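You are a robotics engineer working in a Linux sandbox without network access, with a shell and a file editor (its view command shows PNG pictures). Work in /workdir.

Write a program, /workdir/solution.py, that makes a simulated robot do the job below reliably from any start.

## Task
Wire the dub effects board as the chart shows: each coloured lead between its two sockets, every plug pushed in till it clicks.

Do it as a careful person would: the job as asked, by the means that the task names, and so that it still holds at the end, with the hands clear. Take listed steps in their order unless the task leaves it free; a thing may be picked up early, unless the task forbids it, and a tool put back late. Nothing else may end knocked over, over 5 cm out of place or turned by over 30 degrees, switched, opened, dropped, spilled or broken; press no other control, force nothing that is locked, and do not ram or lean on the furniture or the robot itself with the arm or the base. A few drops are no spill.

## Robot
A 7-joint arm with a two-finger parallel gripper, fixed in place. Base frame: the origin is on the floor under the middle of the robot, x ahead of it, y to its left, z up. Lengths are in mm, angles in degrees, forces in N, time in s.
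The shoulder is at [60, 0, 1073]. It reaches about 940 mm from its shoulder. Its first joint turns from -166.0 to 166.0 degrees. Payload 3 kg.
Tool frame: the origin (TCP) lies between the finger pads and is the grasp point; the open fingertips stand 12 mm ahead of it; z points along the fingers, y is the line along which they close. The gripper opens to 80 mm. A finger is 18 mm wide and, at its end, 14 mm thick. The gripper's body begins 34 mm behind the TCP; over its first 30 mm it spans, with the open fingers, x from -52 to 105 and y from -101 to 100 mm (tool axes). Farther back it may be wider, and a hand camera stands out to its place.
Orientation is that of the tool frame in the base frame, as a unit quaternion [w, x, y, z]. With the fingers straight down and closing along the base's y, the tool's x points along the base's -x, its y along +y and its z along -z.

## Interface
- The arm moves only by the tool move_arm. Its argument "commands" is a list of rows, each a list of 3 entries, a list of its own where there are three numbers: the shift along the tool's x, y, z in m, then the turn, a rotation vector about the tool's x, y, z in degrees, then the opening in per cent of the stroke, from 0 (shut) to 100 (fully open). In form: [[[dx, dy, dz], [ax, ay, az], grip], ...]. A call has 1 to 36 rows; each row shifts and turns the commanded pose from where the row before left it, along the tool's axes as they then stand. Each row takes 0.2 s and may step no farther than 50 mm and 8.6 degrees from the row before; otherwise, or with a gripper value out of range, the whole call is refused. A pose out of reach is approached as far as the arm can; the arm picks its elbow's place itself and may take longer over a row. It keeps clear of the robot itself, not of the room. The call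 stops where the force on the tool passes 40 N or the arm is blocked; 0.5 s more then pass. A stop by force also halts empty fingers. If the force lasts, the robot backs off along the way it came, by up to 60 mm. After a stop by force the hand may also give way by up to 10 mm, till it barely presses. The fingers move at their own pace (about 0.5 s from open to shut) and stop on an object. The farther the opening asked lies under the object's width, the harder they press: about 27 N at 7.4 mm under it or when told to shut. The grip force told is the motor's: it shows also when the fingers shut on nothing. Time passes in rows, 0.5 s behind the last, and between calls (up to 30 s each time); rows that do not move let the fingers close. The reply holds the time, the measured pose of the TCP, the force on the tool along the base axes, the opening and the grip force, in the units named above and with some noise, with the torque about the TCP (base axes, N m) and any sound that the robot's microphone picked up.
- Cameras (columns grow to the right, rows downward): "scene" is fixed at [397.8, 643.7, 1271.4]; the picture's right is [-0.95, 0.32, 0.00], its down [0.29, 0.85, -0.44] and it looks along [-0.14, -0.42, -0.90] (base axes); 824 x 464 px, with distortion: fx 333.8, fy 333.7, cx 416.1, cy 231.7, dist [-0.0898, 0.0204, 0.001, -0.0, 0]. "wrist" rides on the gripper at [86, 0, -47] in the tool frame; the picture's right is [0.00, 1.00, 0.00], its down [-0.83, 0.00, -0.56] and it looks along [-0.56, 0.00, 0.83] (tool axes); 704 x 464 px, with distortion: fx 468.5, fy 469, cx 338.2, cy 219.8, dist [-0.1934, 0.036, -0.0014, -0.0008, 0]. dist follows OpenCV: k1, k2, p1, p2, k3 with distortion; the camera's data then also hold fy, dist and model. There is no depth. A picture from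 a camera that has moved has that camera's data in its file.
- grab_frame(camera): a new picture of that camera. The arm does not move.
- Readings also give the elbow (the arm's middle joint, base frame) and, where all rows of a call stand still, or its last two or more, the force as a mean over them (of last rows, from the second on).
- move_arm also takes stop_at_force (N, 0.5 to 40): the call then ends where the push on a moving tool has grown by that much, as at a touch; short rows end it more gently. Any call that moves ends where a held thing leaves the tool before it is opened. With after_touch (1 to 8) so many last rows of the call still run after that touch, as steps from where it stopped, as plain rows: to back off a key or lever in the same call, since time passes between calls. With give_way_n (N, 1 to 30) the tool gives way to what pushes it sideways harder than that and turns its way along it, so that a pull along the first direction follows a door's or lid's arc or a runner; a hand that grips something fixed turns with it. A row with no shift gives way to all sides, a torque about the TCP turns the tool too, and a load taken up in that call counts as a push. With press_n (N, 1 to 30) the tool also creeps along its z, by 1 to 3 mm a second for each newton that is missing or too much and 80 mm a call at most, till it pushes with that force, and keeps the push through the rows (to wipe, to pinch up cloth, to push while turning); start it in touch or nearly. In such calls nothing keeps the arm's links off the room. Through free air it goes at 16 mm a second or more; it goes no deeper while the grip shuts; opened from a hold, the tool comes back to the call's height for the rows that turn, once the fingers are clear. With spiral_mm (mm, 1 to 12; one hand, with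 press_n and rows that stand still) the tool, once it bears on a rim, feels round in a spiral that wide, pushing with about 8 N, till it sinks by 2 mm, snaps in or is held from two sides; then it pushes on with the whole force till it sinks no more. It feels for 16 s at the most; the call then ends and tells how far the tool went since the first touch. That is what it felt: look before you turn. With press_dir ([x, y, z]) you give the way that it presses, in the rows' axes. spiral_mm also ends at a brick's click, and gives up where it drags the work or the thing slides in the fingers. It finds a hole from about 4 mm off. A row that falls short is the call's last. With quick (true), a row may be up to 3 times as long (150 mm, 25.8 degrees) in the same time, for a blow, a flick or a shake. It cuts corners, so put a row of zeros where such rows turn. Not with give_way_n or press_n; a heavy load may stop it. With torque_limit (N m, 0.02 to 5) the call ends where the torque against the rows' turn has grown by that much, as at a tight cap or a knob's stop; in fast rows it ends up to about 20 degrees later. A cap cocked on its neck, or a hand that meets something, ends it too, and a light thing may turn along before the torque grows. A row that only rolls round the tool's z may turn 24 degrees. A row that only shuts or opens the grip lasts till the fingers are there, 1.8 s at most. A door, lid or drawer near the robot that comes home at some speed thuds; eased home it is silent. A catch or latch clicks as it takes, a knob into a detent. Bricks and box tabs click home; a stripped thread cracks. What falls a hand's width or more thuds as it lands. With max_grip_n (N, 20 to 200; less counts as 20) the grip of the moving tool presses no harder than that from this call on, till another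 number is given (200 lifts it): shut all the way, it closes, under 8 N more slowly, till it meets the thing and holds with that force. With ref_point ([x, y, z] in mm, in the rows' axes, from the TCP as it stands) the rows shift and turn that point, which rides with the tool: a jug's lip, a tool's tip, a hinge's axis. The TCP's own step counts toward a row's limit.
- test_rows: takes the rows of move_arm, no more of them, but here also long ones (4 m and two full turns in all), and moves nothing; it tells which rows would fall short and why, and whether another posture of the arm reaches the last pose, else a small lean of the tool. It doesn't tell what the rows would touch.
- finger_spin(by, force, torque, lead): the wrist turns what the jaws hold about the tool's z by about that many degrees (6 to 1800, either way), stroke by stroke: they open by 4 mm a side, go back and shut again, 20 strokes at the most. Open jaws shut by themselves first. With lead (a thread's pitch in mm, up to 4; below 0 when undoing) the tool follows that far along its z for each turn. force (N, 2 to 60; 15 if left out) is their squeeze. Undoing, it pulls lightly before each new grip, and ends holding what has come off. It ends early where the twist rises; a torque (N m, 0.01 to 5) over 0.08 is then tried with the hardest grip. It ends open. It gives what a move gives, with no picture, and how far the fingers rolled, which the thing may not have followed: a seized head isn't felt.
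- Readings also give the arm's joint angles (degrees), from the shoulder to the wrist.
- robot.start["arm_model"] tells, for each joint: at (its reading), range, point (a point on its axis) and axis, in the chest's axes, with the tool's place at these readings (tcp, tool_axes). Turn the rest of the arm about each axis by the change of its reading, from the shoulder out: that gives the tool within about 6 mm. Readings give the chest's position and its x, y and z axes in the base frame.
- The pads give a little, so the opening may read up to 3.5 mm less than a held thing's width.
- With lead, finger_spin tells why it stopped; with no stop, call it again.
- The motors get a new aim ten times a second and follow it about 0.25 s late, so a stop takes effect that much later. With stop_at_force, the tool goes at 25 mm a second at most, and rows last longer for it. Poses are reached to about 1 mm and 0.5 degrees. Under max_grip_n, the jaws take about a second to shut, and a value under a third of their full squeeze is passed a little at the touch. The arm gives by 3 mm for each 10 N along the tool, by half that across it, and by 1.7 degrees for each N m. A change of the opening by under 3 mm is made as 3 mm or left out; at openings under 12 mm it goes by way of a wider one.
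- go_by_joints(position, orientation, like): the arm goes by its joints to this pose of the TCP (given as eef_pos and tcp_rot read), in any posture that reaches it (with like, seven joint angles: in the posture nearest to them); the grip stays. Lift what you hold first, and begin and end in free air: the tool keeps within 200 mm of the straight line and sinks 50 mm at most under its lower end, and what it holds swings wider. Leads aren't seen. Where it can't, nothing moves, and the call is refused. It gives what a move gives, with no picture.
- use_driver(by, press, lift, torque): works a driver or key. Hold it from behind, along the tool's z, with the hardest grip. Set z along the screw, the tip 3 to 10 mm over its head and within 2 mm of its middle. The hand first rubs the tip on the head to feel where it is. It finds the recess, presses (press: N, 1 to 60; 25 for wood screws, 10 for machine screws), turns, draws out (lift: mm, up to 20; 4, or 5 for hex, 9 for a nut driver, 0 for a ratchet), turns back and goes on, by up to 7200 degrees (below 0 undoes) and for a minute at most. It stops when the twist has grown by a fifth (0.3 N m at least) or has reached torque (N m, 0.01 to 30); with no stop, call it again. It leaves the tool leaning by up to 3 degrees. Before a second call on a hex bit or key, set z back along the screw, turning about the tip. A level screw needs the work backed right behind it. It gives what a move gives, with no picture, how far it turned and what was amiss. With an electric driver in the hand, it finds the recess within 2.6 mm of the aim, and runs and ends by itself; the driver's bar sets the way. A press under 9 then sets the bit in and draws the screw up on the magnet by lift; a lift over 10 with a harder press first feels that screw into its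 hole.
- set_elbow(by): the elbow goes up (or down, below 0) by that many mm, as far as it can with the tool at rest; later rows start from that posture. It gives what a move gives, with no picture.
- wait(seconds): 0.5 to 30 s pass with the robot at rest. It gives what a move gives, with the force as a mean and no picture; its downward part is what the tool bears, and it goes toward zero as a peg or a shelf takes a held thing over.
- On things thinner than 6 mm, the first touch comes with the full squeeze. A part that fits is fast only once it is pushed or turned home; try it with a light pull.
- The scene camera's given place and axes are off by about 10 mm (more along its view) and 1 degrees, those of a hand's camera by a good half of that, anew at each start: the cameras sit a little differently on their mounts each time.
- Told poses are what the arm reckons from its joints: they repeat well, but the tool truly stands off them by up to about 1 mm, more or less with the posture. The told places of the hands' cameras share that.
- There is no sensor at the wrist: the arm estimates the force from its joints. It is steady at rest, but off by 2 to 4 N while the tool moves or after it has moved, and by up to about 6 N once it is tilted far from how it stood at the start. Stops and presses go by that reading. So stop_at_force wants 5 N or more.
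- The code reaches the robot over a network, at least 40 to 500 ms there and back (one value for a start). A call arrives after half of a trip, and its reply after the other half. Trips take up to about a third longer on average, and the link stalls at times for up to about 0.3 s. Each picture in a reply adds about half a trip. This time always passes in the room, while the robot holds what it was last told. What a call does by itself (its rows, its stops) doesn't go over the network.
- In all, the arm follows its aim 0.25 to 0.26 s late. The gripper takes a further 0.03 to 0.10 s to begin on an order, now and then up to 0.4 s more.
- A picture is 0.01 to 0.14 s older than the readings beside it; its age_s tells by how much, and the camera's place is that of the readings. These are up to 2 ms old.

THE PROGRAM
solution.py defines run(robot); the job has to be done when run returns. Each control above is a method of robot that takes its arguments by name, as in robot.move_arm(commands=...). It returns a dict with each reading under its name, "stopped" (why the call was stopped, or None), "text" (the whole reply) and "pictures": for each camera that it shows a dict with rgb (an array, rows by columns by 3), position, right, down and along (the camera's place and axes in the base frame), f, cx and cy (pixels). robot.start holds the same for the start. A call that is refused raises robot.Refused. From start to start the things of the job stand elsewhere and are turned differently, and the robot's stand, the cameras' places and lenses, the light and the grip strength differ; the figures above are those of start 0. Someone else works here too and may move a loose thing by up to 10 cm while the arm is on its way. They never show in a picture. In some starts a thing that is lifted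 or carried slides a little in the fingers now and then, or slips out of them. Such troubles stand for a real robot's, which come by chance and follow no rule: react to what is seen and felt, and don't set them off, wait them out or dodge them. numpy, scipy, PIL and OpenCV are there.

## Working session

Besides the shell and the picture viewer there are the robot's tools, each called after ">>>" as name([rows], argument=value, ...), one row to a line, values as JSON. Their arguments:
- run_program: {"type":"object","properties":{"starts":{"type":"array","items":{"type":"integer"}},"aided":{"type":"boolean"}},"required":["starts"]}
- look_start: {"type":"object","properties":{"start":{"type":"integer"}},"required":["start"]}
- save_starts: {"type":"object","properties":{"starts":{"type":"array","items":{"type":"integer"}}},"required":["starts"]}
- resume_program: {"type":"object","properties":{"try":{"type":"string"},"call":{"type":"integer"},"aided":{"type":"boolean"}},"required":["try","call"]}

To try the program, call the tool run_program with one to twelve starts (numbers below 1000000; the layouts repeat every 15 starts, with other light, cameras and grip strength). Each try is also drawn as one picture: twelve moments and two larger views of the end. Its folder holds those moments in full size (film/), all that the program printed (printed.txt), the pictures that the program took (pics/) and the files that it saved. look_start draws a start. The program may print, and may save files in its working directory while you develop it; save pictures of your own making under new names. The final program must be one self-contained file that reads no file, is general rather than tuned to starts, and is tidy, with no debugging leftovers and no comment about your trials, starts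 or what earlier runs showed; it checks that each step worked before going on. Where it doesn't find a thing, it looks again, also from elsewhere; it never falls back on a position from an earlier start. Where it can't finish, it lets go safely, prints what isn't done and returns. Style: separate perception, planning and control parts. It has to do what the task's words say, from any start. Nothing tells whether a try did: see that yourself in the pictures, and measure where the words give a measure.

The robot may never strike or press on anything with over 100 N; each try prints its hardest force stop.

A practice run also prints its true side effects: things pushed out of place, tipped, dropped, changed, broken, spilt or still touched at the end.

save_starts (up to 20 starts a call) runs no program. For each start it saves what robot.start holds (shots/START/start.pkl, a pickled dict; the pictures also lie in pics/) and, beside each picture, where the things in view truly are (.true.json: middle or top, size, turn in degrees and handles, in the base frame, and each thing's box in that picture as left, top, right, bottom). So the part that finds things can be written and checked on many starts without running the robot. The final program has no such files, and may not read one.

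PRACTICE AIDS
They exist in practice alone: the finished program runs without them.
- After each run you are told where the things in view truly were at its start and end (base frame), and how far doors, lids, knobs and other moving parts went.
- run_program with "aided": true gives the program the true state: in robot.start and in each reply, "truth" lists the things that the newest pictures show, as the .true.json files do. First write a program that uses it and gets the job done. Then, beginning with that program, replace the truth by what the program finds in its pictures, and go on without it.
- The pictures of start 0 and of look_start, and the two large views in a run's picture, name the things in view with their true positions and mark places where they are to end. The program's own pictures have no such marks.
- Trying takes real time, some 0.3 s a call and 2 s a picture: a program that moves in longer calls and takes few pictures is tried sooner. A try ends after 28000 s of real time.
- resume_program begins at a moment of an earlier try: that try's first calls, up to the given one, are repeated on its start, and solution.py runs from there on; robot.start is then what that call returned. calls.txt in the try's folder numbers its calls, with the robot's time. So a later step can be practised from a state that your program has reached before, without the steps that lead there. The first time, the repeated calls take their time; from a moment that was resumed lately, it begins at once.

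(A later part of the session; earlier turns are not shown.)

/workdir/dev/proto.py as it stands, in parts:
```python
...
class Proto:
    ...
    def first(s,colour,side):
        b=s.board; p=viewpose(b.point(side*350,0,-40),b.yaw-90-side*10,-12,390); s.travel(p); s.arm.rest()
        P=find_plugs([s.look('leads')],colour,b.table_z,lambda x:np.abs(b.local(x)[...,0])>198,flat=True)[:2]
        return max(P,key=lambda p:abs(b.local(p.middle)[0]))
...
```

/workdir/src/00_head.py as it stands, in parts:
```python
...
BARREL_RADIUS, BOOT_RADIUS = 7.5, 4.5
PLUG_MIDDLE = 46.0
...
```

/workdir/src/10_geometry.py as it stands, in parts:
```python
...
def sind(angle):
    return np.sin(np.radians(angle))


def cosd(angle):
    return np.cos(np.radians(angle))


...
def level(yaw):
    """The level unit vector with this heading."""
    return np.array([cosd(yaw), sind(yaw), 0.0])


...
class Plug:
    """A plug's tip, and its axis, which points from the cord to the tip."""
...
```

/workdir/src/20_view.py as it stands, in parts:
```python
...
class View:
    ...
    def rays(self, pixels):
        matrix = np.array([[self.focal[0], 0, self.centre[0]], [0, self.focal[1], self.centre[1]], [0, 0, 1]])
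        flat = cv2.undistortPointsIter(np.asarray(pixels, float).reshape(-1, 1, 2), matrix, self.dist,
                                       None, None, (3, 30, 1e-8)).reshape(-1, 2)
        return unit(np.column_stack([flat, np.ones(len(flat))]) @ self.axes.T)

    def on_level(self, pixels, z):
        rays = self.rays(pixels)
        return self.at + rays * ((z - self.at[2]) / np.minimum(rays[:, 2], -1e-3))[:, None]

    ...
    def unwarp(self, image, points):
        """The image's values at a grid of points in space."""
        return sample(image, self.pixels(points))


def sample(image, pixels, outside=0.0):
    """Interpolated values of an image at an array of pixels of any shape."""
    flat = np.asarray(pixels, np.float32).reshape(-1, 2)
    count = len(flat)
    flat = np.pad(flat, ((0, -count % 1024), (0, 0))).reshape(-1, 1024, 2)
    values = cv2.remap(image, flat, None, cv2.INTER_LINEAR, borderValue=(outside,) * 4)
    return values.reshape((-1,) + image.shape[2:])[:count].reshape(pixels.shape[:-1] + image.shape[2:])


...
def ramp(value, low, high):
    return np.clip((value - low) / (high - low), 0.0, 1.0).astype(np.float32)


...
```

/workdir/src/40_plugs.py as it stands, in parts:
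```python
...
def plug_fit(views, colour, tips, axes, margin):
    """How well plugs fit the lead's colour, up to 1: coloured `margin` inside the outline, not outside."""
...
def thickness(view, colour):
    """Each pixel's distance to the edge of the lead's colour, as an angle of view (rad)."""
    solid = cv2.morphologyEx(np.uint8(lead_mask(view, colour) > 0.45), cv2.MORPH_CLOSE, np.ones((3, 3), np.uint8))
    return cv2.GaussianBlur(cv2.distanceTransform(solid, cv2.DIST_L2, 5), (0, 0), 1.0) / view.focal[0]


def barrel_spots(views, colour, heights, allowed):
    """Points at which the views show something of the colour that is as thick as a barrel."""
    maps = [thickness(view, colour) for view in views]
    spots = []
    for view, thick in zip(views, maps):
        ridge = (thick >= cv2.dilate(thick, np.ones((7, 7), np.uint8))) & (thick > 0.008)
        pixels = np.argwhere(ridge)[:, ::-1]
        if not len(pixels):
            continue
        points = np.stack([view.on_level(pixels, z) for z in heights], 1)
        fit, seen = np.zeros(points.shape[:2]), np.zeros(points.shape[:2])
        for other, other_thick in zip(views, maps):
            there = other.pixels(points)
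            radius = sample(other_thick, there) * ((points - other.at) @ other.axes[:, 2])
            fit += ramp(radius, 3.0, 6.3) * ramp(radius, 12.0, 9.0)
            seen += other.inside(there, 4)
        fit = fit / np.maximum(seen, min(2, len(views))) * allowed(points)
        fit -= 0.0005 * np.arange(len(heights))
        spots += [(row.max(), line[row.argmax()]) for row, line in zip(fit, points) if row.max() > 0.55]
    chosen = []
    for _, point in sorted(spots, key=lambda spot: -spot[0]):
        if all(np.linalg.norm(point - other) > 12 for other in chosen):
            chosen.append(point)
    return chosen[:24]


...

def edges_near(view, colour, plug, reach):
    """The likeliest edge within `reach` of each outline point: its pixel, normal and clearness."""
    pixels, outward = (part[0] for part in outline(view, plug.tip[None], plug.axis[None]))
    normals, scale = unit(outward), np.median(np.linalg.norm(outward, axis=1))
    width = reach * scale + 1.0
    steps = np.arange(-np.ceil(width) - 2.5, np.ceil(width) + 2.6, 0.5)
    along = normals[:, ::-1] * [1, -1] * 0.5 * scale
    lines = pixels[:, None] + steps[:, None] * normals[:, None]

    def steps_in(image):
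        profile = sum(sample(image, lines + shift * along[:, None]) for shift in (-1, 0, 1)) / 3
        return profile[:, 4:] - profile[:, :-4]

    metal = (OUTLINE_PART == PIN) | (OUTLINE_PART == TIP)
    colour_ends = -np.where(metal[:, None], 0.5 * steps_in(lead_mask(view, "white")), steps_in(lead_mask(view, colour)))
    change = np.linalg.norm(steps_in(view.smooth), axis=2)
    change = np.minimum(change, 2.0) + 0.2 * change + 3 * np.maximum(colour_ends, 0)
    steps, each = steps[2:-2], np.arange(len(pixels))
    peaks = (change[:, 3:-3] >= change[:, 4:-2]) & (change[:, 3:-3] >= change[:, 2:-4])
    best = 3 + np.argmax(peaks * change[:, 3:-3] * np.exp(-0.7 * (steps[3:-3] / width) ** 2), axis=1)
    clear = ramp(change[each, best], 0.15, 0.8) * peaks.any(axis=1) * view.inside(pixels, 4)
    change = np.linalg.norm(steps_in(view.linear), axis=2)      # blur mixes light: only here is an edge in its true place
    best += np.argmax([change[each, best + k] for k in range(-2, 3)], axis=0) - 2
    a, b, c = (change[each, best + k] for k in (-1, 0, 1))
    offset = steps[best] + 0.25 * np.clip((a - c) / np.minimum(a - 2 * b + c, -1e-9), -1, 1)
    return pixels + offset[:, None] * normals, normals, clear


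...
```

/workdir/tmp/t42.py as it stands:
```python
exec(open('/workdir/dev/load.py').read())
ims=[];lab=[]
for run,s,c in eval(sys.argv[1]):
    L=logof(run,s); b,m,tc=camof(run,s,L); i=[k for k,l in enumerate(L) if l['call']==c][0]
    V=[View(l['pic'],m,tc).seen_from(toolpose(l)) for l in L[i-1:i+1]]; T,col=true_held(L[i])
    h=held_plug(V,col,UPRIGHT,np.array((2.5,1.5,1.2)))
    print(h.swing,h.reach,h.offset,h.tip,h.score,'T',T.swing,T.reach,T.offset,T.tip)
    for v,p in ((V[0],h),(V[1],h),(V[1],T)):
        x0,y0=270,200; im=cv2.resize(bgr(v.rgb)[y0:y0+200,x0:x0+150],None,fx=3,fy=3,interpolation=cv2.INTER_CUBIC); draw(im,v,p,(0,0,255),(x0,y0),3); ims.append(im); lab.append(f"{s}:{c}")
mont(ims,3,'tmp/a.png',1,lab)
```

```bash
cd /workdir && sed 's/  */ /g' runs/016_start8/exp.txt | cut -c1-170
```

```text
start t102 aim[-111.24 -0.15 52.9 ] at[-111.24 -0.15 52.9 ] rot aim[0. 0.] at[0. 0.] F[ 0.71 -4.38 3.8 ] T[ 0. 0.03 -0. ] 
== roll 0 B
 B t104 aim[-111.24 -0.15 48.9 ] at[-110.88 -0.08 49.9 ] rot aim[0. 0.] at[ 0.06 -0.15] F[ 1.06 -2.62 4.5 ] T[-0.02 -0.05 -0.03] 
 B t105 aim[-111.24 -0.15 44.9 ] at[-111.1 -0.15 45.8 ] rot aim[0. 0.] at[0.26 0.02] F[ 0.64 -2.33 6.3 ] T[ 0.11 -0.03 -0.03] 
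 B t106 aim[-111.24 -0.15 40.9 ] at[-111.31 -0.22 43.1 ] rot aim[0. 0.] at[ 0.21 -0.09] F[-0.64 -2.9 7.4 ] T[ 0.15 0.13 -0.06] 
 B t107 aim[-111.24 -0.15 36.9 ] at[-111.38 0.13 42. ] rot aim[0. 0.] at[ 0.1 -0.05] F[-0.35 -5.3 13.9 ] T[ 0.04 -0. -0.06] 
 B t108 aim[-111.24 -0.15 34.06] at[-111.31 0.35 41.5 ] rot aim[0. 0.] at[ 0.16 -0.2 ] F[-1.63 -8.27 18.6 ] T[ 0.05 -0.04 -0.06] 
 rocky t111 aim[-111.24 -0.15 34.06] at[-112.16 0.35 38.7 ] rot aim[0. 0.] at[-0.03 -0.36] F[-1.42 -6.22 11.8 ] T[ 0.11 -0.18 -0.02] 
 B t112 aim[-111.24 -0.15 30.38] at[-112.16 0.35 35.4 ] rot aim[0. 0.] at[ 0.06 -0.15] F[-0. -6.79 13.9 ] T[ 0.08 -0.28 -0.06] 
 B t113 aim[-111.24 -0.15 27.54] at[-112.01 0.06 32.8 ] rot aim[0. 0.] at[ 0.06 -0.15] F[-0.07 -7.71 14.2 ] T[ 0.11 -0.21 -0.1 ] 
 B t114 aim[-111.24 -0.15 24.82] at[-112.23 0.42 30.4 ] rot aim[0. 0.] at[ 0.01 -0.26] F[-1.98 -8.91 14.1 ] T[ 0.13 -0.12 -0.11] snap
 relax t115 aim[-111.43 -2.08 29.26] at[-112.16 -0.22 30.5 ] rot aim[0. 0.] at[ 0.42 -0.18] F[-2.62 -0.64 3.9 ] T[ 0.36 -0.08 -0.06] 
 pulled t120 aim[-111.8 -1.25 49.26] at[-111.94 -1.28 50. ] rot aim[0. 0.] at[ 0.06 -0.15] F[ 0.28 -1.98 2.4 ] T[ 0.17 -0.19 0.15] pop
 back t122 aim[-111.24 -0.15 52.9 ] at[-111.59 -0.5 52.8 ] rot aim[ 0. -0.] at[-0.04 -0.11] F[-1.2 -3.46 0.5 ] T[ 0.21 -0.1 0.14] 
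== roll 0 C
 C t125 aim[-111.24 -0.15 48.9 ] at[-111.38 -0.01 49.8 ] rot aim[0. 0.] at[0.04 0.11] F[-0.14 -1.98 4.6 ] T[-0.07 -0.33 0.17] 
 C t128 aim[-111.24 -0.15 44.9 ] at[-111.24 -0.15 45.2 ] rot aim[-0. 0.] at[ 0.1 -0.05] F[ 0.07 -0.35 2.3 ] T[-0.01 -0.19 0.02] 
 C t130 aim[-111.24 -0.15 40.9 ] at[-111.87 0.06 42.6 ] rot aim[-0. 0.] at[0.15 0.06] F[-0.64 -3.32 6.4 ] T[ 0.04 -0.14 0.15] 
 C t133 aim[-111.24 -0.15 36.9 ] at[-111.52 0.42 41. ] rot aim[-0. 0.] at[-0.15 -0.06] F[-2.62 -6.58 12.1 ] T[ 0.15 -0.04 0.06] 
 C t135 aim[-111.24 -0.15 33.34] at[-111.24 0.13 38.1 ] rot aim[-0. 0.] at[0.09 0.21] F[-1.7 -8.48 12.8 ] T[ 0.18 -0.01 -0.01] 
 C t137 aim[-111.24 -0.15 30.06] at[-111.66 -0.15 33.8 ] rot aim[-0. 0.] at[0. 0.] F[-2.9 -4.88 7.8 ] T[ 0. -0.27 0.07] 
 C t140 aim[-111.24 -0.15 26.06] at[-111.66 -0.01 30. ] rot aim[-0. 0.] at[-0.02 0.25] F[-0.71 -5.8 9.9 ] T[-0.04 -0.11 0.01] snap
 relax t141 aim[-111.41 -1.6 28.82] at[-111.66 -0.29 30. ] rot aim[-0. 0.] at[0.39 0.33] F[-0.85 0.28 4.1 ] T[ 0.18 -0.06 0.13] 
 pulled t146 aim[-111.57 -2.39 48.82] at[-111.38 -1. 49.9 ] rot aim[-0. 0.] at[ 0.32 -0.13] F[1.13 0.42 1.7 ] T[ 0.29 -0.21 0.2 ] pop
 back t148 aim[-111.24 -0.15 52.9 ] at[-110.88 -0.36 52.5 ] rot aim[0. 0.] at[-0.08 -0.21] F[-1.34 -3.32 -0.4 ] T[ 0.04 -0.11 0.14] 
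== roll 1.5 B
 B t150 aim[-111.24 -1.54 48.88] at[-110.88 -1.35 50.2 ] rot aim[1.5 0. ] at[ 1.3 -0.17] F[ 0.99 -3.54 3. ] T[ 0.07 -0.13 0.07] 
 B t151 aim[-111.24 -1.54 44.88] at[-110.95 -1.28 46. ] rot aim[1.5 0. ] at[ 1.23 -0.02] F[ 0.78 -5.59 3.9 ] T[ 0.1 -0. -0.06] 
 B t152 aim[-111.24 -1.54 40.88] at[-110.95 -1.28 42.9 ] rot aim[1.5 0. ] at[1.49 0. ] F[ 0.07 -1.63 4.2 ] T[ 0.11 0.03 -0.04] 
 B t153 aim[-111.24 -1.54 36.88] at[-111.24 -1.14 40.9 ] rot aim[1.5 0. ] at[ 1.34 -0.06] F[ 0.21 -5.02 12.9 ] T[ 0.09 -0.11 0.02] 
 B t154 aim[-111.24 -1.54 33.64] at[-111.24 -0.86 40. ] rot aim[1.5 0. ] at[ 1.34 -0.06] F[-0. -5.94 17.7 ] T[-0.02 -0.06 -0.08] 
 B t155 aim[-111.24 -1.54 32.32] at[-111.17 -0.93 36.3 ] rot aim[1.5 0. ] at[ 1.34 -0.06] F[ 0.07 -6.58 10.5 ] T[ 0.23 -0.01 -0.01] 
 B t156 aim[-111.24 -1.54 28.32] at[-111.24 -1. 32.2 ] rot aim[1.5 0. ] at[ 1.45 -0.11] F[ 0.28 -4.1 12.6 ] T[ 0.13 -0.04 -0.08] 
 B t157 aim[-111.24 -1.54 24.96] at[-111.24 -0.71 29.8 ] rot aim[1.5 0. ] at[ 1.3 -0.17] F[-0. -4.53 14.9 ] T[ 0.12 -0.01 -0.08] snap
 relax t158 aim[-111.24 -2.67 29.72] at[-111.31 -0.93 29.9 ] rot aim[1.5 0. ] at[ 1.49 -0. ] F[-0.35 1.34 3.8 ] T[ 0.35 0.03 -0.08] 
 pulled t163 aim[-111.83 -3.26 49.72] at[-111.02 -1.07 51.4 ] rot aim[1.5 0. ] at[ 1.55 -0.15] F[-0.14 -4.53 1.2 ] T[ 0.22 -0.01 0.07] pop
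 back t165 aim[-111.24 -0.15 52.9 ] at[-111.24 0.13 53.4 ] rot aim[ 0. -0.] at[-0.01 0.26] F[ 1.84 -4.24 1.7 ] T[ 0.29 -0.13 0.04] 
== roll 1.5 C
 C t169 aim[-111.24 -1.54 48.88] at[-111.59 -1.35 49.6 ] rot aim[1.5 0. ] at[1.47 0.26] F[-0.64 -4.03 4.8 ] T[0.17 0.01 0.04] 
 C t171 aim[-111.24 -1.54 44.88] at[-110.95 -1.42 45. ] rot aim[ 1.5 -0. ] at[ 1.48 -0.36] F[-0.64 -3.61 2.4 ] T[ 0.21 -0. 0.03] 
 C t173 aim[-111.24 -1.54 40.88] at[-111.38 -0.86 42.4 ] rot aim[ 1.5 -0. ] at[1.38 0.04] F[-0.71 -1.98 4.1 ] T[-0.08 -0.3 -0.05] 
 C t176 aim[-111.24 -1.54 36.88] at[-111.31 -0.5 40.7 ] rot aim[ 1.5 -0. ] at[1.42 0.15] F[-1.56 -4.81 12.9 ] T[-0.1 -0.24 -0. ] 
 C t178 aim[-111.24 -1.54 33.64] at[-111.31 -0.5 36.6 ] rot aim[ 1.5 -0. ] at[ 1.41 -0.21] F[-2.26 -5.37 8.6 ] T[ 0.09 -0.27 -0.07] 
 C t181 aim[-111.24 -1.54 29.64] at[-111.1 -0.86 32.3 ] rot aim[ 1.5 -0. ] at[ 1.58 -0.4 ] F[-3.18 -4.88 10.8 ] T[-0.02 -0.01 0.06] 
 C t183 aim[-111.24 -1.54 25.64] at[-111.1 -0.57 30. ] rot aim[ 1.5 -0. ] at[1.53 0.11] F[-3.11 -6.5 12.1 ] T[0.01 0.12 0.06] snap
 relax t184 aim[-111.88 -3.03 29.28] at[-111.02 -0.93 30. ] rot aim[ 1.5 -0. ] at[1.83 0.23] F[-2.55 -0.71 5.1 ] T[0.2 0.11 0.05] 
 pulled t189 aim[-111.81 -2.89 49.28] at[-111.52 -1.42 50.3 ] rot aim[ 1.5 -0. ] at[1.68 0.17] F[-0.21 -3.61 2.4 ] T[0.12 0.02 0.05] pop
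 back t191 aim[-111.24 -0.15 52.9 ] at[-111.1 0.13 52.9 ] rot aim[ 0. -0.] at[ 0.11 -0.05] F[ 1.77 -1.49 0.5 ] T[ 0.15 -0.18 0.04] 
== roll -1.5 B
 B t193 aim[-111.23 1.24 48.89] at[-110.74 1.62 50.1 ] rot aim[-1.5 -0. ] at[-1.47 -0.26] F[ 0.42 -3.68 5.1 ] T[ 0.29 0.06 -0.02] 
 B t194 aim[-111.23 1.24 44.89] at[-110.95 1.69 48.5 ] rot aim[-1.5 -0. ] at[-1.38 -0.04] F[ 0.42 -5.37 13. ] T[ 0.2 0.05 -0.01] 
 B t195 aim[-111.23 1.24 41.69] at[-111.24 1.69 46.2 ] rot aim[-1.5 -0. ] at[-1.49 -0. ] F[ 1.98 -7.5 12.4 ] T[ 0.18 -0.16 -0.03] 
 B t196 aim[-111.23 1.24 38.25] at[-111.17 1.62 45. ] rot aim[-1.5 -0. ] at[-1.38 -0.04] F[ 2.19 -8.7 17. ] T[ 0.12 -0.28 -0.04] 
 B t197 aim[-111.23 1.24 36.65] at[-111.17 1.48 44.5 ] rot aim[-1.5 -0. ] at[-1.38 -0.04] F[ 2.19 -9.97 20.1 ] T[ 0.07 -0.3 -0.05] 
 rocky t200 aim[-111.23 1.24 36.65] at[-111.45 1.34 42.4 ] rot aim[-1.5 -0. ] at[-1.42 -0.41] F[ -1.77 -11.81 19.5 ] T[ 0.18 -0.09 0.1 ] 
 B t201 aim[-111.23 1.24 36.05] at[-111.52 1.41 42.4 ] rot aim[-1.5 -0. ] at[-1.37 -0.3 ] F[ -1.7 -11.88 19.5 ] T[ 0.17 -0.13 0.07] 
 rockx t203 aim[-111.23 1.24 36.05] at[-111.38 0.98 40.7 ] rot aim[-1.5 0. ] at[-1.58 -0.21] F[ -1.49 -10.82 13. ] T[ 0.17 -0.05 0.04] 
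 B t204 aim[-111.23 1.24 32.85] at[-111.38 0.98 40.7 ] rot aim[-1.5 0. ] at[-1.58 -0.21] F[ -1.42 -12.87 19.5 ] T[ 0.16 -0.07 0.01] 
 relax t205 aim[-111.23 -0.88 39.45] at[-111.31 0.63 40.7 ] rot aim[-1.5 0. ] at[-1.21 -0.24] F[-2.83 -1.84 4.5 ] T[ 0.31 -0.11 0.04] 
 pulled t208 aim[-112.36 -0.7 51.45] at[-111.45 0.49 51.8 ] rot aim[-1.5 0. ] at[-1.38 -0.05] F[ 0.14 -0.71 1. ] T[ 0.15 -0.13 0.09] 
 back t210 aim[-111.24 -0.15 52.9 ] at[-111.31 -0.22 52.8 ] rot aim[-0. 0.] at[-0.15 -0.06] F[-2.12 -3.82 -0.2 ] T[ 0.02 -0.06 0.17] 
== roll -1.5 C
 C t214 aim[-111.23 1.24 48.89] at[-111.1 1.83 49.9 ] rot aim[-1.5 -0. ] at[-1.55 0.15] F[-0.78 -4.17 3.7 ] T[ 0.19 -0.1 0.1 ] 
 C t216 aim[-111.23 1.24 44.89] at[-110.74 1.76 47.6 ] rot aim[-1.5 -0. ] at[-1.7 0.09] F[-1.42 -4.95 9.1 ] T[0.02 0. 0.06] 
 C t218 aim[-111.23 1.24 40.89] at[-110.74 0.77 42.3 ] rot aim[-1.5 -0. ] at[-1.38 -0.04] F[ 0.14 -6.65 6.6 ] T[ 0.07 -0.17 0.06] 
 C t221 aim[-111.23 1.24 36.89] at[-110.95 1.12 41.2 ] rot aim[-1.5 -0. ] at[-1.62 0.3 ] F[ -1.63 -10.68 14.6 ] T[0.09 0.03 0.03] 
 C t223 aim[-111.23 1.24 34.33] at[-110.81 0.98 40.6 ] rot aim[-1.5 -0. ] at[-1.56 0.15] F[ -1.42 -12.02 19.4 ] T[ 0.13 0.03 -0.07] 
 C t226 aim[-111.23 1.24 33.69] at[-110.74 0.91 40.2 ] rot aim[-1.5 -0. ] at[-1.51 0.25] F[ 1.13 -13.01 18.3 ] T[ 0.09 -0.45 0.04] 
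 C t228 aim[-111.23 1.24 32.61] at[-111.1 1.12 39.6 ] rot aim[-1.5 -0. ] at[-1.55 0.15] F[ -1.77 -13.51 19.5 ] T[ 0.09 -0.18 0.02] 
 relax t229 aim[-111.23 -0.88 39.21] at[-111.02 0.63 39.7 ] rot aim[-1.5 -0. ] at[-1.24 0.27] F[-0.5 -1.34 4.7 ] T[ 0.26 -0.12 0.04] 
 pulled t232 aim[-111.92 -0.79 51.21] at[-110.88 0.49 51.1 ] rot aim[-1.5 -0. ] at[-1.5 0.25] F[-0.64 -0.64 1.7 ] T[0.23 0.01 0.12] 
 back t234 aim[-111.24 -0.15 52.9 ] at[-110.67 0.13 52.4 ] rot aim[-0. 0.] at[-0.4 -0.08] F[-0.78 -4.45 2.3 ] T[ 0.03 -0.02 0.1 ] 
== roll -1.5 D
 D t238 aim[-111.23 1.24 48.89] at[-110.46 1.62 49.8 ] rot aim[-1.5 -0. ] at[-1.42 -0.15] F[ 0.78 -4.6 5. ] T[-0. -0.18 -0.06] 
 D t240 aim[-111.23 1.24 44.89] at[-110.53 1.41 45.5 ] rot aim[-1.5 -0. ] at[-1.7 0.09] F[ 0.49 -7.57 6.1 ] T[0.14 0.03 0.16] 
 D t242 aim[-111.23 1.24 40.89] at[-110.74 0.91 42. ] rot aim[-1.5 -0. ] at[-1.69 0.09] F[ 0.56 -8.91 7.5 ] T[0.18 0.01 0.06] 
 D t245 aim[-111.23 1.24 36.89] at[-110.74 0.77 40.5 ] rot aim[-1.5 -0. ] at[-1.61 0.3 ] F[ 0.78 -10.11 13.6 ] T[-0.04 -0.23 -0.01] 
 D t247 aim[-111.23 1.24 33.93] at[-110.67 0.84 39.6 ] rot aim[-1.5 -0. ] at[-1.55 0.15] F[ 0.7 -15.42 20.8 ] T[-0.05 -0.01 -0.07] 
 D t250 aim[-111.23 1.24 33.85] at[-110.88 0.63 38.2 ] rot aim[-1.5 0. ] at[-1.57 0.4 ] F[ 0.28 -12.02 16.6 ] T[ 0.09 -0.09 -0.01] 
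 D t252 aim[-111.23 1.24 32.09] at[-110.74 0.63 34.4 ] rot aim[-1.5 0. ] at[-1.63 -0.06] F[ -0.64 -13.22 12.2 ] T[ 0.09 -0.09 -0.06] 
 D t254 aim[-111.23 1.24 28.57] at[-110.67 0.42 31.3 ] rot aim[-1.5 0. ] at[-1.61 0.3 ] F[ -0.92 -10.25 10.8 ] T[-0.07 0.11 -0.03] 
 D t257 aim[-111.23 1.24 24.57] at[-110.81 0.7 29.6 ] rot aim[-1.5 0. ] at[-1.38 -0.05] F[ 0.28 -12.59 18.1 ] T[ 0.08 -0.16 -0.02] snap
 relax t258 aim[-111.23 -0.88 30.61] at[-110.81 0.28 29.7 ] rot aim[-1.5 0. ] at[-1.12 -0.03] F[ 0.92 -1.34 3.2 ] T[ 0.41 -0.24 0.07] 
 pulled t263 aim[-111.04 -0.61 50.61] at[-110.88 0.63 50.5 ] rot aim[-1.5 0. ] at[-1.38 -0.05] F[ 1.27 -3.11 2.1 ] T[ 0.26 -0.09 0.1 ] pop
 back t265 aim[-111.24 -0.15 52.9 ] at[-111.02 0.06 52. ] rot aim[-0. 0.] at[-0.27 0.24] F[ 0.14 -5.52 2.5 ] T[0.09 0.01 0.13] 
== roll 0 A
 A t267 aim[-111.13 -1.49 48.9 ] at[-110.74 -0.36 49.3 ] rot aim[0. 0.] at[0.2 0.17] F[ 1.2 -2.76 4.4 ] T[ 0.3 -0.14 -0.06] 
 A t268 aim[-110.83 -2.18 44.9 ] at[-110.6 -0.64 45.3 ] rot aim[0. 0.] at[0.35 0.23] F[0.64 0.21 6.3 ] T[ 0.26 -0.12 -0.1 ] 
 A t269 aim[-110.67 -2.13 40.9 ] at[-110.39 -0.43 42. ] rot aim[0. 0.] at[0.26 0.02] F[-0.42 -0.42 6.3 ] T[ 0.3 -0.23 -0.04] 
 A t270 aim[-110.78 -2.24 36.9 ] at[-110.53 -0.43 40.5 ] rot aim[0. 0.] at[0.2 0.17] F[ 0.78 -2.05 12.7 ] T[ 0.27 -0.1 -0.06] 
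 A t271 aim[-110.58 -2.75 33.58] at[-110.6 -0.5 39.4] rot aim[0. 0.] at[0.41 0.08] F[ 0.49 -1.77 18.4 ] T[ 0.14 -0.18 -0.02] 
 A t272 aim[-110.46 -3.19 32.54] at[-110.74 -0.79 35.8 ] rot aim[0. 0.] at[0.56 0.14] F[ 1.48 -0.07 12.8 ] T[ 0.27 -0.26 -0.05] 
 A t273 aim[-110.09 -3.21 29.26] at[-110.53 -0.57 33. ] rot aim[0. 0.] at[ 0.47 -0.07] F[ 0.14 0.28 12.6 ] T[ 0.24 -0.37 0.02] 
 A t274 aim[-110.05 -3.14 25.9 ] at[-110.67 -0.57 29.7 ] rot aim[0. 0.] at[ 0.47 -0.07] F[-1.34 0.07 9.9 ] T[ 0.33 -0.23 -0.03] snap
 relax t275 aim[-110.39 -3.12 28.66] at[-110.67 -0.71 29.6 ] rot aim[0. 0.] at[ 0.47 -0.07] F[-1.2 1.77 5. ] T[ 0.39 -0.23 -0.05] 
 pulled t280 aim[-111.31 -2.52 48.66] at[-110.39 -0.57 49. ] rot aim[0. 0.] at[0.16 0.06] F[-0.21 -1.91 1.4 ] T[ 0.21 -0.2 0.21] pop
 back t282 aim[-111.24 -0.15 52.9 ] at[-110.67 -0.01 52. ] rot aim[-0. -0.] at[-0.27 0.24] F[ 1.98 -5.8 0.4 ] T[ 0.11 -0.11 0.12] 
```

```bash
cd /workdir && sed -i 's/h=held_plug(V,col,UPRIGHT,np.array((2.5,1.5,1.2)))/h=held_plug(V,col,held_as(3.,57.4,-6.9),np.array((2.5,1.5,1.2)))/' tmp/t42.py && python3 tmp/t42.py "[(15,6,177),(15,6,170)]"
```

```text
3.1967506696555263 57.02177182072811 -6.569815993581745 [-3.38  0.42 63.  ] 1.1608563769211417 T 5.784647999510051 55.91287870669234 -4.147386572659737 [ 1.51  0.26 61.75]
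2.8138885139517744 57.359280433030655 -6.760220199648392 [-3.94  0.07 63.32] 1.477481716616134 T 2.2336312369342295 56.0731067634996 -4.01970959481179 [-1.83 -0.52 61.89]
```

View /workdir/tmp/a.png

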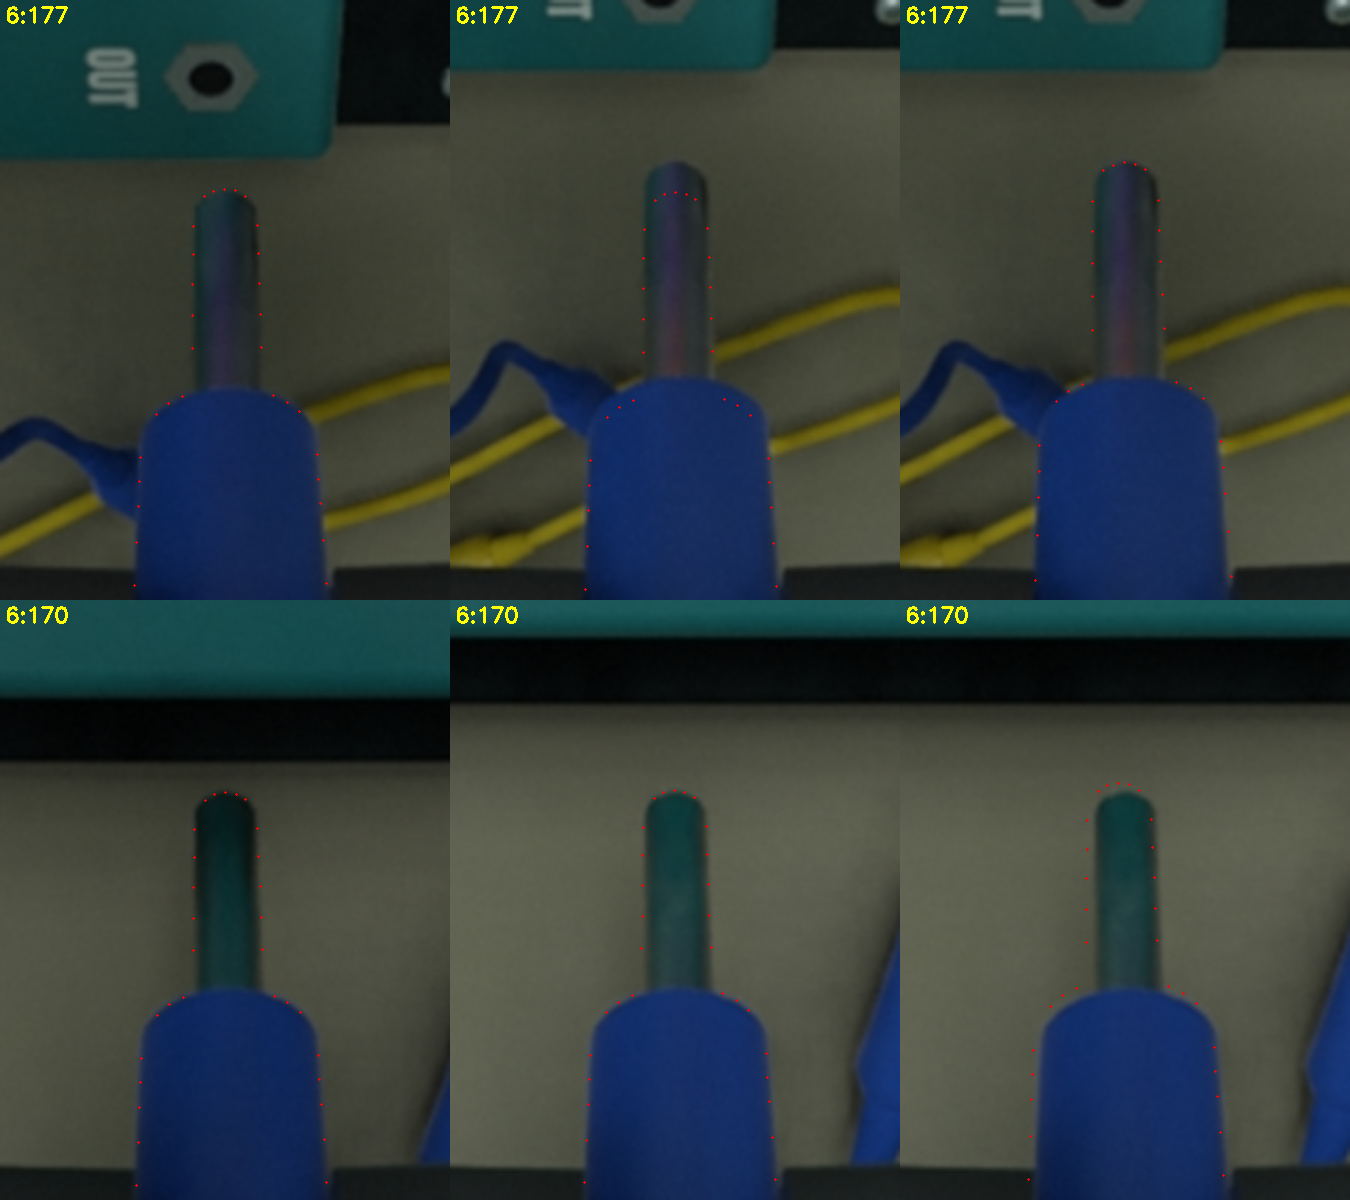

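```bash
cd /workdir && for d in runs/01[45]_*; do awk -v d=$(basename $d) '/lay_out t/{split($4,a,/[(),]/); L=a[2]","a[3]; w=1} /look_round/&&w{w=0; sub(/.*T:/,""); print d, L, $0}' $d/notes.txt; done | sed -E 's/\(-?[0-9]+,-?[0-9]+,(9|10|11)\)t[0-9]+//g' | sort -k2,2 -t' ' | awk '{print}' | column -c 200
```

```text
bash: column: command not found
```

```bash
cd /workdir && for d in runs/01[45]_*; do awk -v d=$(basename $d) '/lay_out t/{split($4,a,/[(),]/); L=a[2]","a[3]; w=1} /look_round/&&w{w=0; sub(/.*T:/,""); print d, L, $0}' $d/notes.txt; done | sed -E 's/\(-?[0-9]+,-?[0-9]+,(9|10|11)\)t[0-9]+//g; s/_start/:/' | sort -k2,2n -t' ' | paste - - | expand -t 50
```

```text
015:5 -119,-1  (-313,41,-31)t81                   014:0 -118,0  (-324,1,-18)t99
014:2 -118,0  (-316,-35,-26)t73                   015:3 -118,0 (-320,-87,-31)t90 
015:4 -118,0  (-312,19,-25)t73                    015:7 -118,-1  (-288,35,-31)t81
015:8 -118,0  (-291,101,-32)t90                   015:9 -118,0 (-286,-1,-31)t81 
014:1 -117,0  (-331,28,-28)t98                    014:3 -117,-1 (-308,-62,-30)t84 
015:2 -117,0 (-119,-1,8)t1 (-315,-37,-28)t74      015:6 -117,0 (-336,-41,-32)t87 
015:9 -117,0 (-220,104,-31)t81                    014:0 -112,81 (-313,15,-32)t90 
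014:1 -112,81 (-299,16,-31)t90                    015:2 -112,79 (-286,-12,-33)t86 
015:3 -112,80  (-284,69,-31)t88                   015:6 -112,82 (-304,-9,-32)t90 
015:7 -112,80  (-198,247,-32)t90                  015:7 -112,80  (-280,67,-32)t90
015:8 -112,79  (-257,95,-32)t84                   015:9 -112,79 (-282,-11,-32)t90 
014:2 -111,83 (-289,-4,-32)t90                    015:4 -111,82 (-294,5,-31)t86 
015:5 -111,81 (-301,8,-32)t84                     015:3 -57,79  (-263,55,-31)t90
014:1 -56,80 (-359,36,-31)t90 (-262,-14,-31)t90   014:1 -56,81 (-181,89,-17)t62 
014:2 -56,80 (-242,38,-32)t86                     014:3 -56,80  (-231,99,-30)t81
015:2 -56,81 (-230,21,-33)t86                     015:3 -56,82  (-296,140,-31)t90
015:4 -56,79 (-256,47,-21)t65                     015:5 -56,79 (-235,21,-32)t85 
015:6 -56,77 (-242,17,-32)t87                     015:7 -56,80 (-260,-95,-32)t90 (-247,49,-32)t90
015:7 -56,81 (-216,-18,-32)t85                    015:8 -56,81  (-226,103,-31)t81
015:9 -56,80  (-230,112,-31)t81                   014:0 -55,79 (-238,-11,-32)t86 
015:7 -55,81 (-204,101,-23)t67                    014:0 117,0 (312,31,-29)t77 
015:6 117,1 (311,-11,-27)t74                      015:7 117,0 (285,37,-31)t81 
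014:1 118,1 (321,73,-31)t86                       014:2 118,0  (312,-63,-32)t85
014:3 118,0 (327,68,-31)t90                       015:2 118,0 (118,-1,8)t1 (321,-82,-33)t90
015:3 118,0 (273,25,-30)t81                       015:4 118,1 (307,29,-26)t73 
015:5 118,0 (296,44,-25)t71                       015:9 118,-1 (299,52,-25)t72 
015:8 119,1 (332,-15,-26)t73                      015:2 157,-1 (314,-102,-33)t87 (158,0,8)t1
015:6 157,1  (311,-29,-29)t77                     014:0 158,1 (310,51,-29)t77 
014:3 158,-3 (306,36,-30)t81                      015:4 158,0 (330,45,-27)t90 
015:7 158,0 (301,53,-32)t86                       015:8 158,1  (315,13,-30)t79
014:1 159,1  (348,-58,-31)t89                     015:3 159,0 (304,40,-30)t81 
015:5 159,0  (364,-15,-33)t89                     
```

```bash
cd /workdir && cp -r src tmp/src_015 && python3 - <<'E'
import re
p='src/40_plugs.py'; s=open(p).read()
a=s.index('def barrel_spots'); b=s.index('def edges_near')
new='''def radius_at(view, thick, points):
    """How far the lead's colour reaches round points in space, in mm."""
    return view.unwarp(thick, points) * ((points - view.at) @ view.axes[:, 2])


def lying_guesses(views, colour, floor, allowed):
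    """Rough plugs that lie on the table, alone or side by side."""
    maps = [thickness(view, colour) for view in views]
    points = views[0].on_level(3 * np.argwhere(maps[0][::3, ::3] >= 0.008)[:, ::-1], floor)
    points = points[allowed(points) & np.all([radius_at(*pair, points) > 4.0 for pair in zip(views, maps)], axis=0)]
    directions = np.array([level(yaw) for yaw in range(0, 360, 12)])
    middles = np.repeat(points[::len(points) // 150 + 1], len(directions), axis=0)
    axes = np.tile(directions, (len(middles) // len(directions), 1))
    tips, guesses = middles + PLUG_MIDDLE * axes, []
    fits = plug_fit(views, colour, tips, axes, 2.5)
    while len(guesses) < 5 and fits.max(initial=0.0) > 0.3:
        best = np.argmax(fits)
        guesses.append(Plug(tips[best], axes[best], fits[best]))
        fits[(np.linalg.norm(middles - middles[best], axis=1) < 11) & (axes @ axes[best] > 0.3)] = 0
    return guesses


def barrel_spots(views, colour, floor, allowed):
    """Points in space at which the views show something of the colour that is as thick as a barrel."""
    maps, heights = [thickness(view, colour) for view in views], floor + np.arange(0, 150, 3.0)
    spots = []
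    for view, thick in zip(views, maps):
        ridge = (thick >= cv2.dilate(thick, np.ones((7, 7), np.uint8))) & (thick > 0.008)
        points = np.stack([view.on_level(np.argwhere(ridge)[:, ::-1], z) for z in heights], 1)
        radii = np.array([radius_at(*pair, points) for pair in zip(views, maps)])
        fit = np.mean(ramp(radii, 3.0, 6.3) * ramp(radii, 12.0, 9.0), axis=0) * allowed(points)
        fit -= 0.0005 * np.arange(len(heights))
        spots += [(row.max(), line[row.argmax()]) for row, line in zip(fit, points) if row.max() > 0.55]
    chosen = []
    for _, point in sorted(spots, key=lambda spot: -spot[0]):
        if all(np.linalg.norm(point - other) > 12 for other in chosen):
            chosen.append(point)
    return chosen[:24]


def raised_guesses(views, colour, floor, allowed):
    """Rough plugs at any height and in any direction."""
    rank = np.arange(220)
    z = 1 - (rank + 0.5) * 2 / len(rank)
    directions = np.column_stack([np.sqrt(1 - z * z) * cosd(rank * 137.508), np.sqrt(1 - z * z) * sind(rank * 137.508), z])
    axes = np.tile(directions, (3, 1))
    reach = PLUG_MIDDLE + np.repeat([-7.0, 0.0, 7.0], len(directions))[:, None]
    guesses = []
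    for spot in barrel_spots(views, colour, floor, allowed):
        fits = plug_fit(views, colour, spot + reach * axes, axes, 2.5)
        for _ in range(2):
            best = np.argmax(fits)
            guesses.append(Plug(spot + reach[best] * axes[best], axes[best], fits[best]))
            fits[axes @ axes[best] > 0.3] = 0
    return [plug for plug in best_first(guesses)[:8] if plug.score > 0.3]


def best_first(plugs):
    return sorted(plugs, key=lambda plug: -plug.score)


def find_plugs(views, colour, table_z, allowed):
    """The plugs of a colour that the views show at allowed places, best first.

    One view finds those that lie on the table; any other pose takes two views from different places.
    """
    floor, flat = table_z + BARREL_RADIUS, len(views) == 1
    guesses = lying_guesses(views, colour, floor, allowed)
    guesses += [] if flat else raised_guesses(views, colour, floor, allowed)
    plugs = []
    for plug in best_first(polish_plug(views, colour, guess, floor, flat) for guess in guesses):
        if plug.score > 0.55 and allowed(plug.middle) and all(np.linalg.norm(plug.middle - other.middle) > 12 for other in plugs):
            plugs.append(plug)
    return plugs


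'''
s=s[:a]+new+s[b:]
open(p,'w').write(s)
p='src/20_view.py'; s=open(p).read()
s=s.replace('''        flat = cv2.undistortPointsIter(np.asarray(pixels, float).reshape(-1, 1, 2), matrix, self.dist,
                                       None, None, (3, 30, 1e-8)).reshape(-1, 2)
''','''        flat = np.asarray(pixels, float).reshape(-1, 2)
        if len(flat):
            flat = cv2.undistortPointsIter(flat[:, None], matrix, self.dist, None, None, (3, 30, 1e-8))[:, 0]
''')
s=s.replace("flat = np.pad(flat, ((0, -count % 1024), (0, 0))).reshape(-1, 1024, 2)","flat = np.pad(flat, ((0, 1024 - count % 1024), (0, 0))).reshape(-1, 1024, 2)")
open(p,'w').write(s)
E
time OMP_NUM_THREADS=1 python3 tmp/t41.py "[(15,9),(15,4),(15,6),(14,2),(14,3),(15,8)]" > tmp/det1.txt; head -1 tmp/det1.txt; grep -c ^F tmp/det1.txt; grep -E "^(T|M)" tmp/det1.txt | head -40;  grep -E "^F" tmp/det1.txt | sort -k6 -r | head -24
```

```text
390 true; score pct [0.64 0.67 0.77 0.8  0.83 0.98] agree [0.41 0.51 0.61 0.65 0.7  0.78] time 0.48421014539453366
63
T 15 9 115 green sc0.64 ag0.52 d4 [-459.   15.  -30.] dip-24
T 15 9 127 green sc0.74 ag0.61 d2 [-461.   17.  -32.] dip-20
T 15 9 159 green sc0.64 ag0.47 d7 [-420.   13.  -26.] dip-67
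T 15 9 364 green sc0.67 ag0.53 d6 [-459.   11.  -30.] dip-40
T 15 9 392 white sc0.67 ag0.78 d4 [-355.  -38.  -30.] dip-1
T 15 8 23 green sc0.66 ag0.70 d3 [-491.   58.  -31.] dip-9
F 15 8 115 yellow sc0.86 ag0.46 d8 [382. -41. -32.] dip-1
F 14 2 460 white sc0.85 ag0.64 d8 [-374.  -72.  -25.] dip-8
F 15 6 35 green sc0.85 ag0.44 d8 [-455.   50.  -30.] dip-13
F 15 9 673 white sc0.76 ag0.62 d29 [-363.  -48.   -6.] dip15
F 15 9 662 white sc0.76 ag0.60 d30 [-359.  -47.   -7.] dip16
F 14 3 590 yellow sc0.75 ag0.51 d48 [261. -34.  15.] dip-33
F 14 3 557 yellow sc0.73 ag0.50 d47 [256. -35.  15.] dip-32
F 15 9 304 white sc0.70 ag0.56 d223 [-142.    4.   18.] dip56
F 15 9 638 white sc0.68 ag0.59 d29 [-362.  -49.   -7.] dip14
F 15 9 561 white sc0.67 ag0.67 d28 [-356.  -40.   -6.] dip12
F 15 9 584 white sc0.67 ag0.66 d27 [-356.  -40.   -7.] dip12
F 15 9 467 white sc0.67 ag0.61 d27 [-355.  -43.   -8.] dip13
F 14 2 306 white sc0.66 ag0.48 d31 [-351.  -55.  -30.] dip-0
F 14 2 237 white sc0.66 ag0.48 d31 [-349.  -55.  -29.] dip-1
F 14 2 295 white sc0.66 ag0.47 d32 [-350.  -53.  -31.] dip7
F 14 2 270 white sc0.66 ag0.42 d31 [-351.  -55.  -29.] dip-4
F 14 2 248 white sc0.66 ag0.37 d32 [-349.  -52.  -34.] dip9
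F 14 2 629 white sc0.65 ag0.46 d32 [-350.  -52.  -35.] dip11
F 14 2 535 white sc0.65 ag0.43 d33 [-350.  -53.  -33.] dip8
F 14 2 557 white sc0.65 ag0.43 d32 [-352.  -55.  -29.] dip-6
F 14 2 607 white sc0.65 ag0.43 d32 [-351.  -54.  -30.] dip2
F 14 2 568 white sc0.65 ag0.43 d32 [-350.  -53.  -34.] dip7
F 14 2 511 white sc0.65 ag0.43 d31 [-350.  -54.  -31.] dip4
F 14 2 618 white sc0.65 ag0.41 d31 [-351.  -55.  -29.] dip-6
real	1m41.280s
user	3m3.699s
sys	0m0.855s
```

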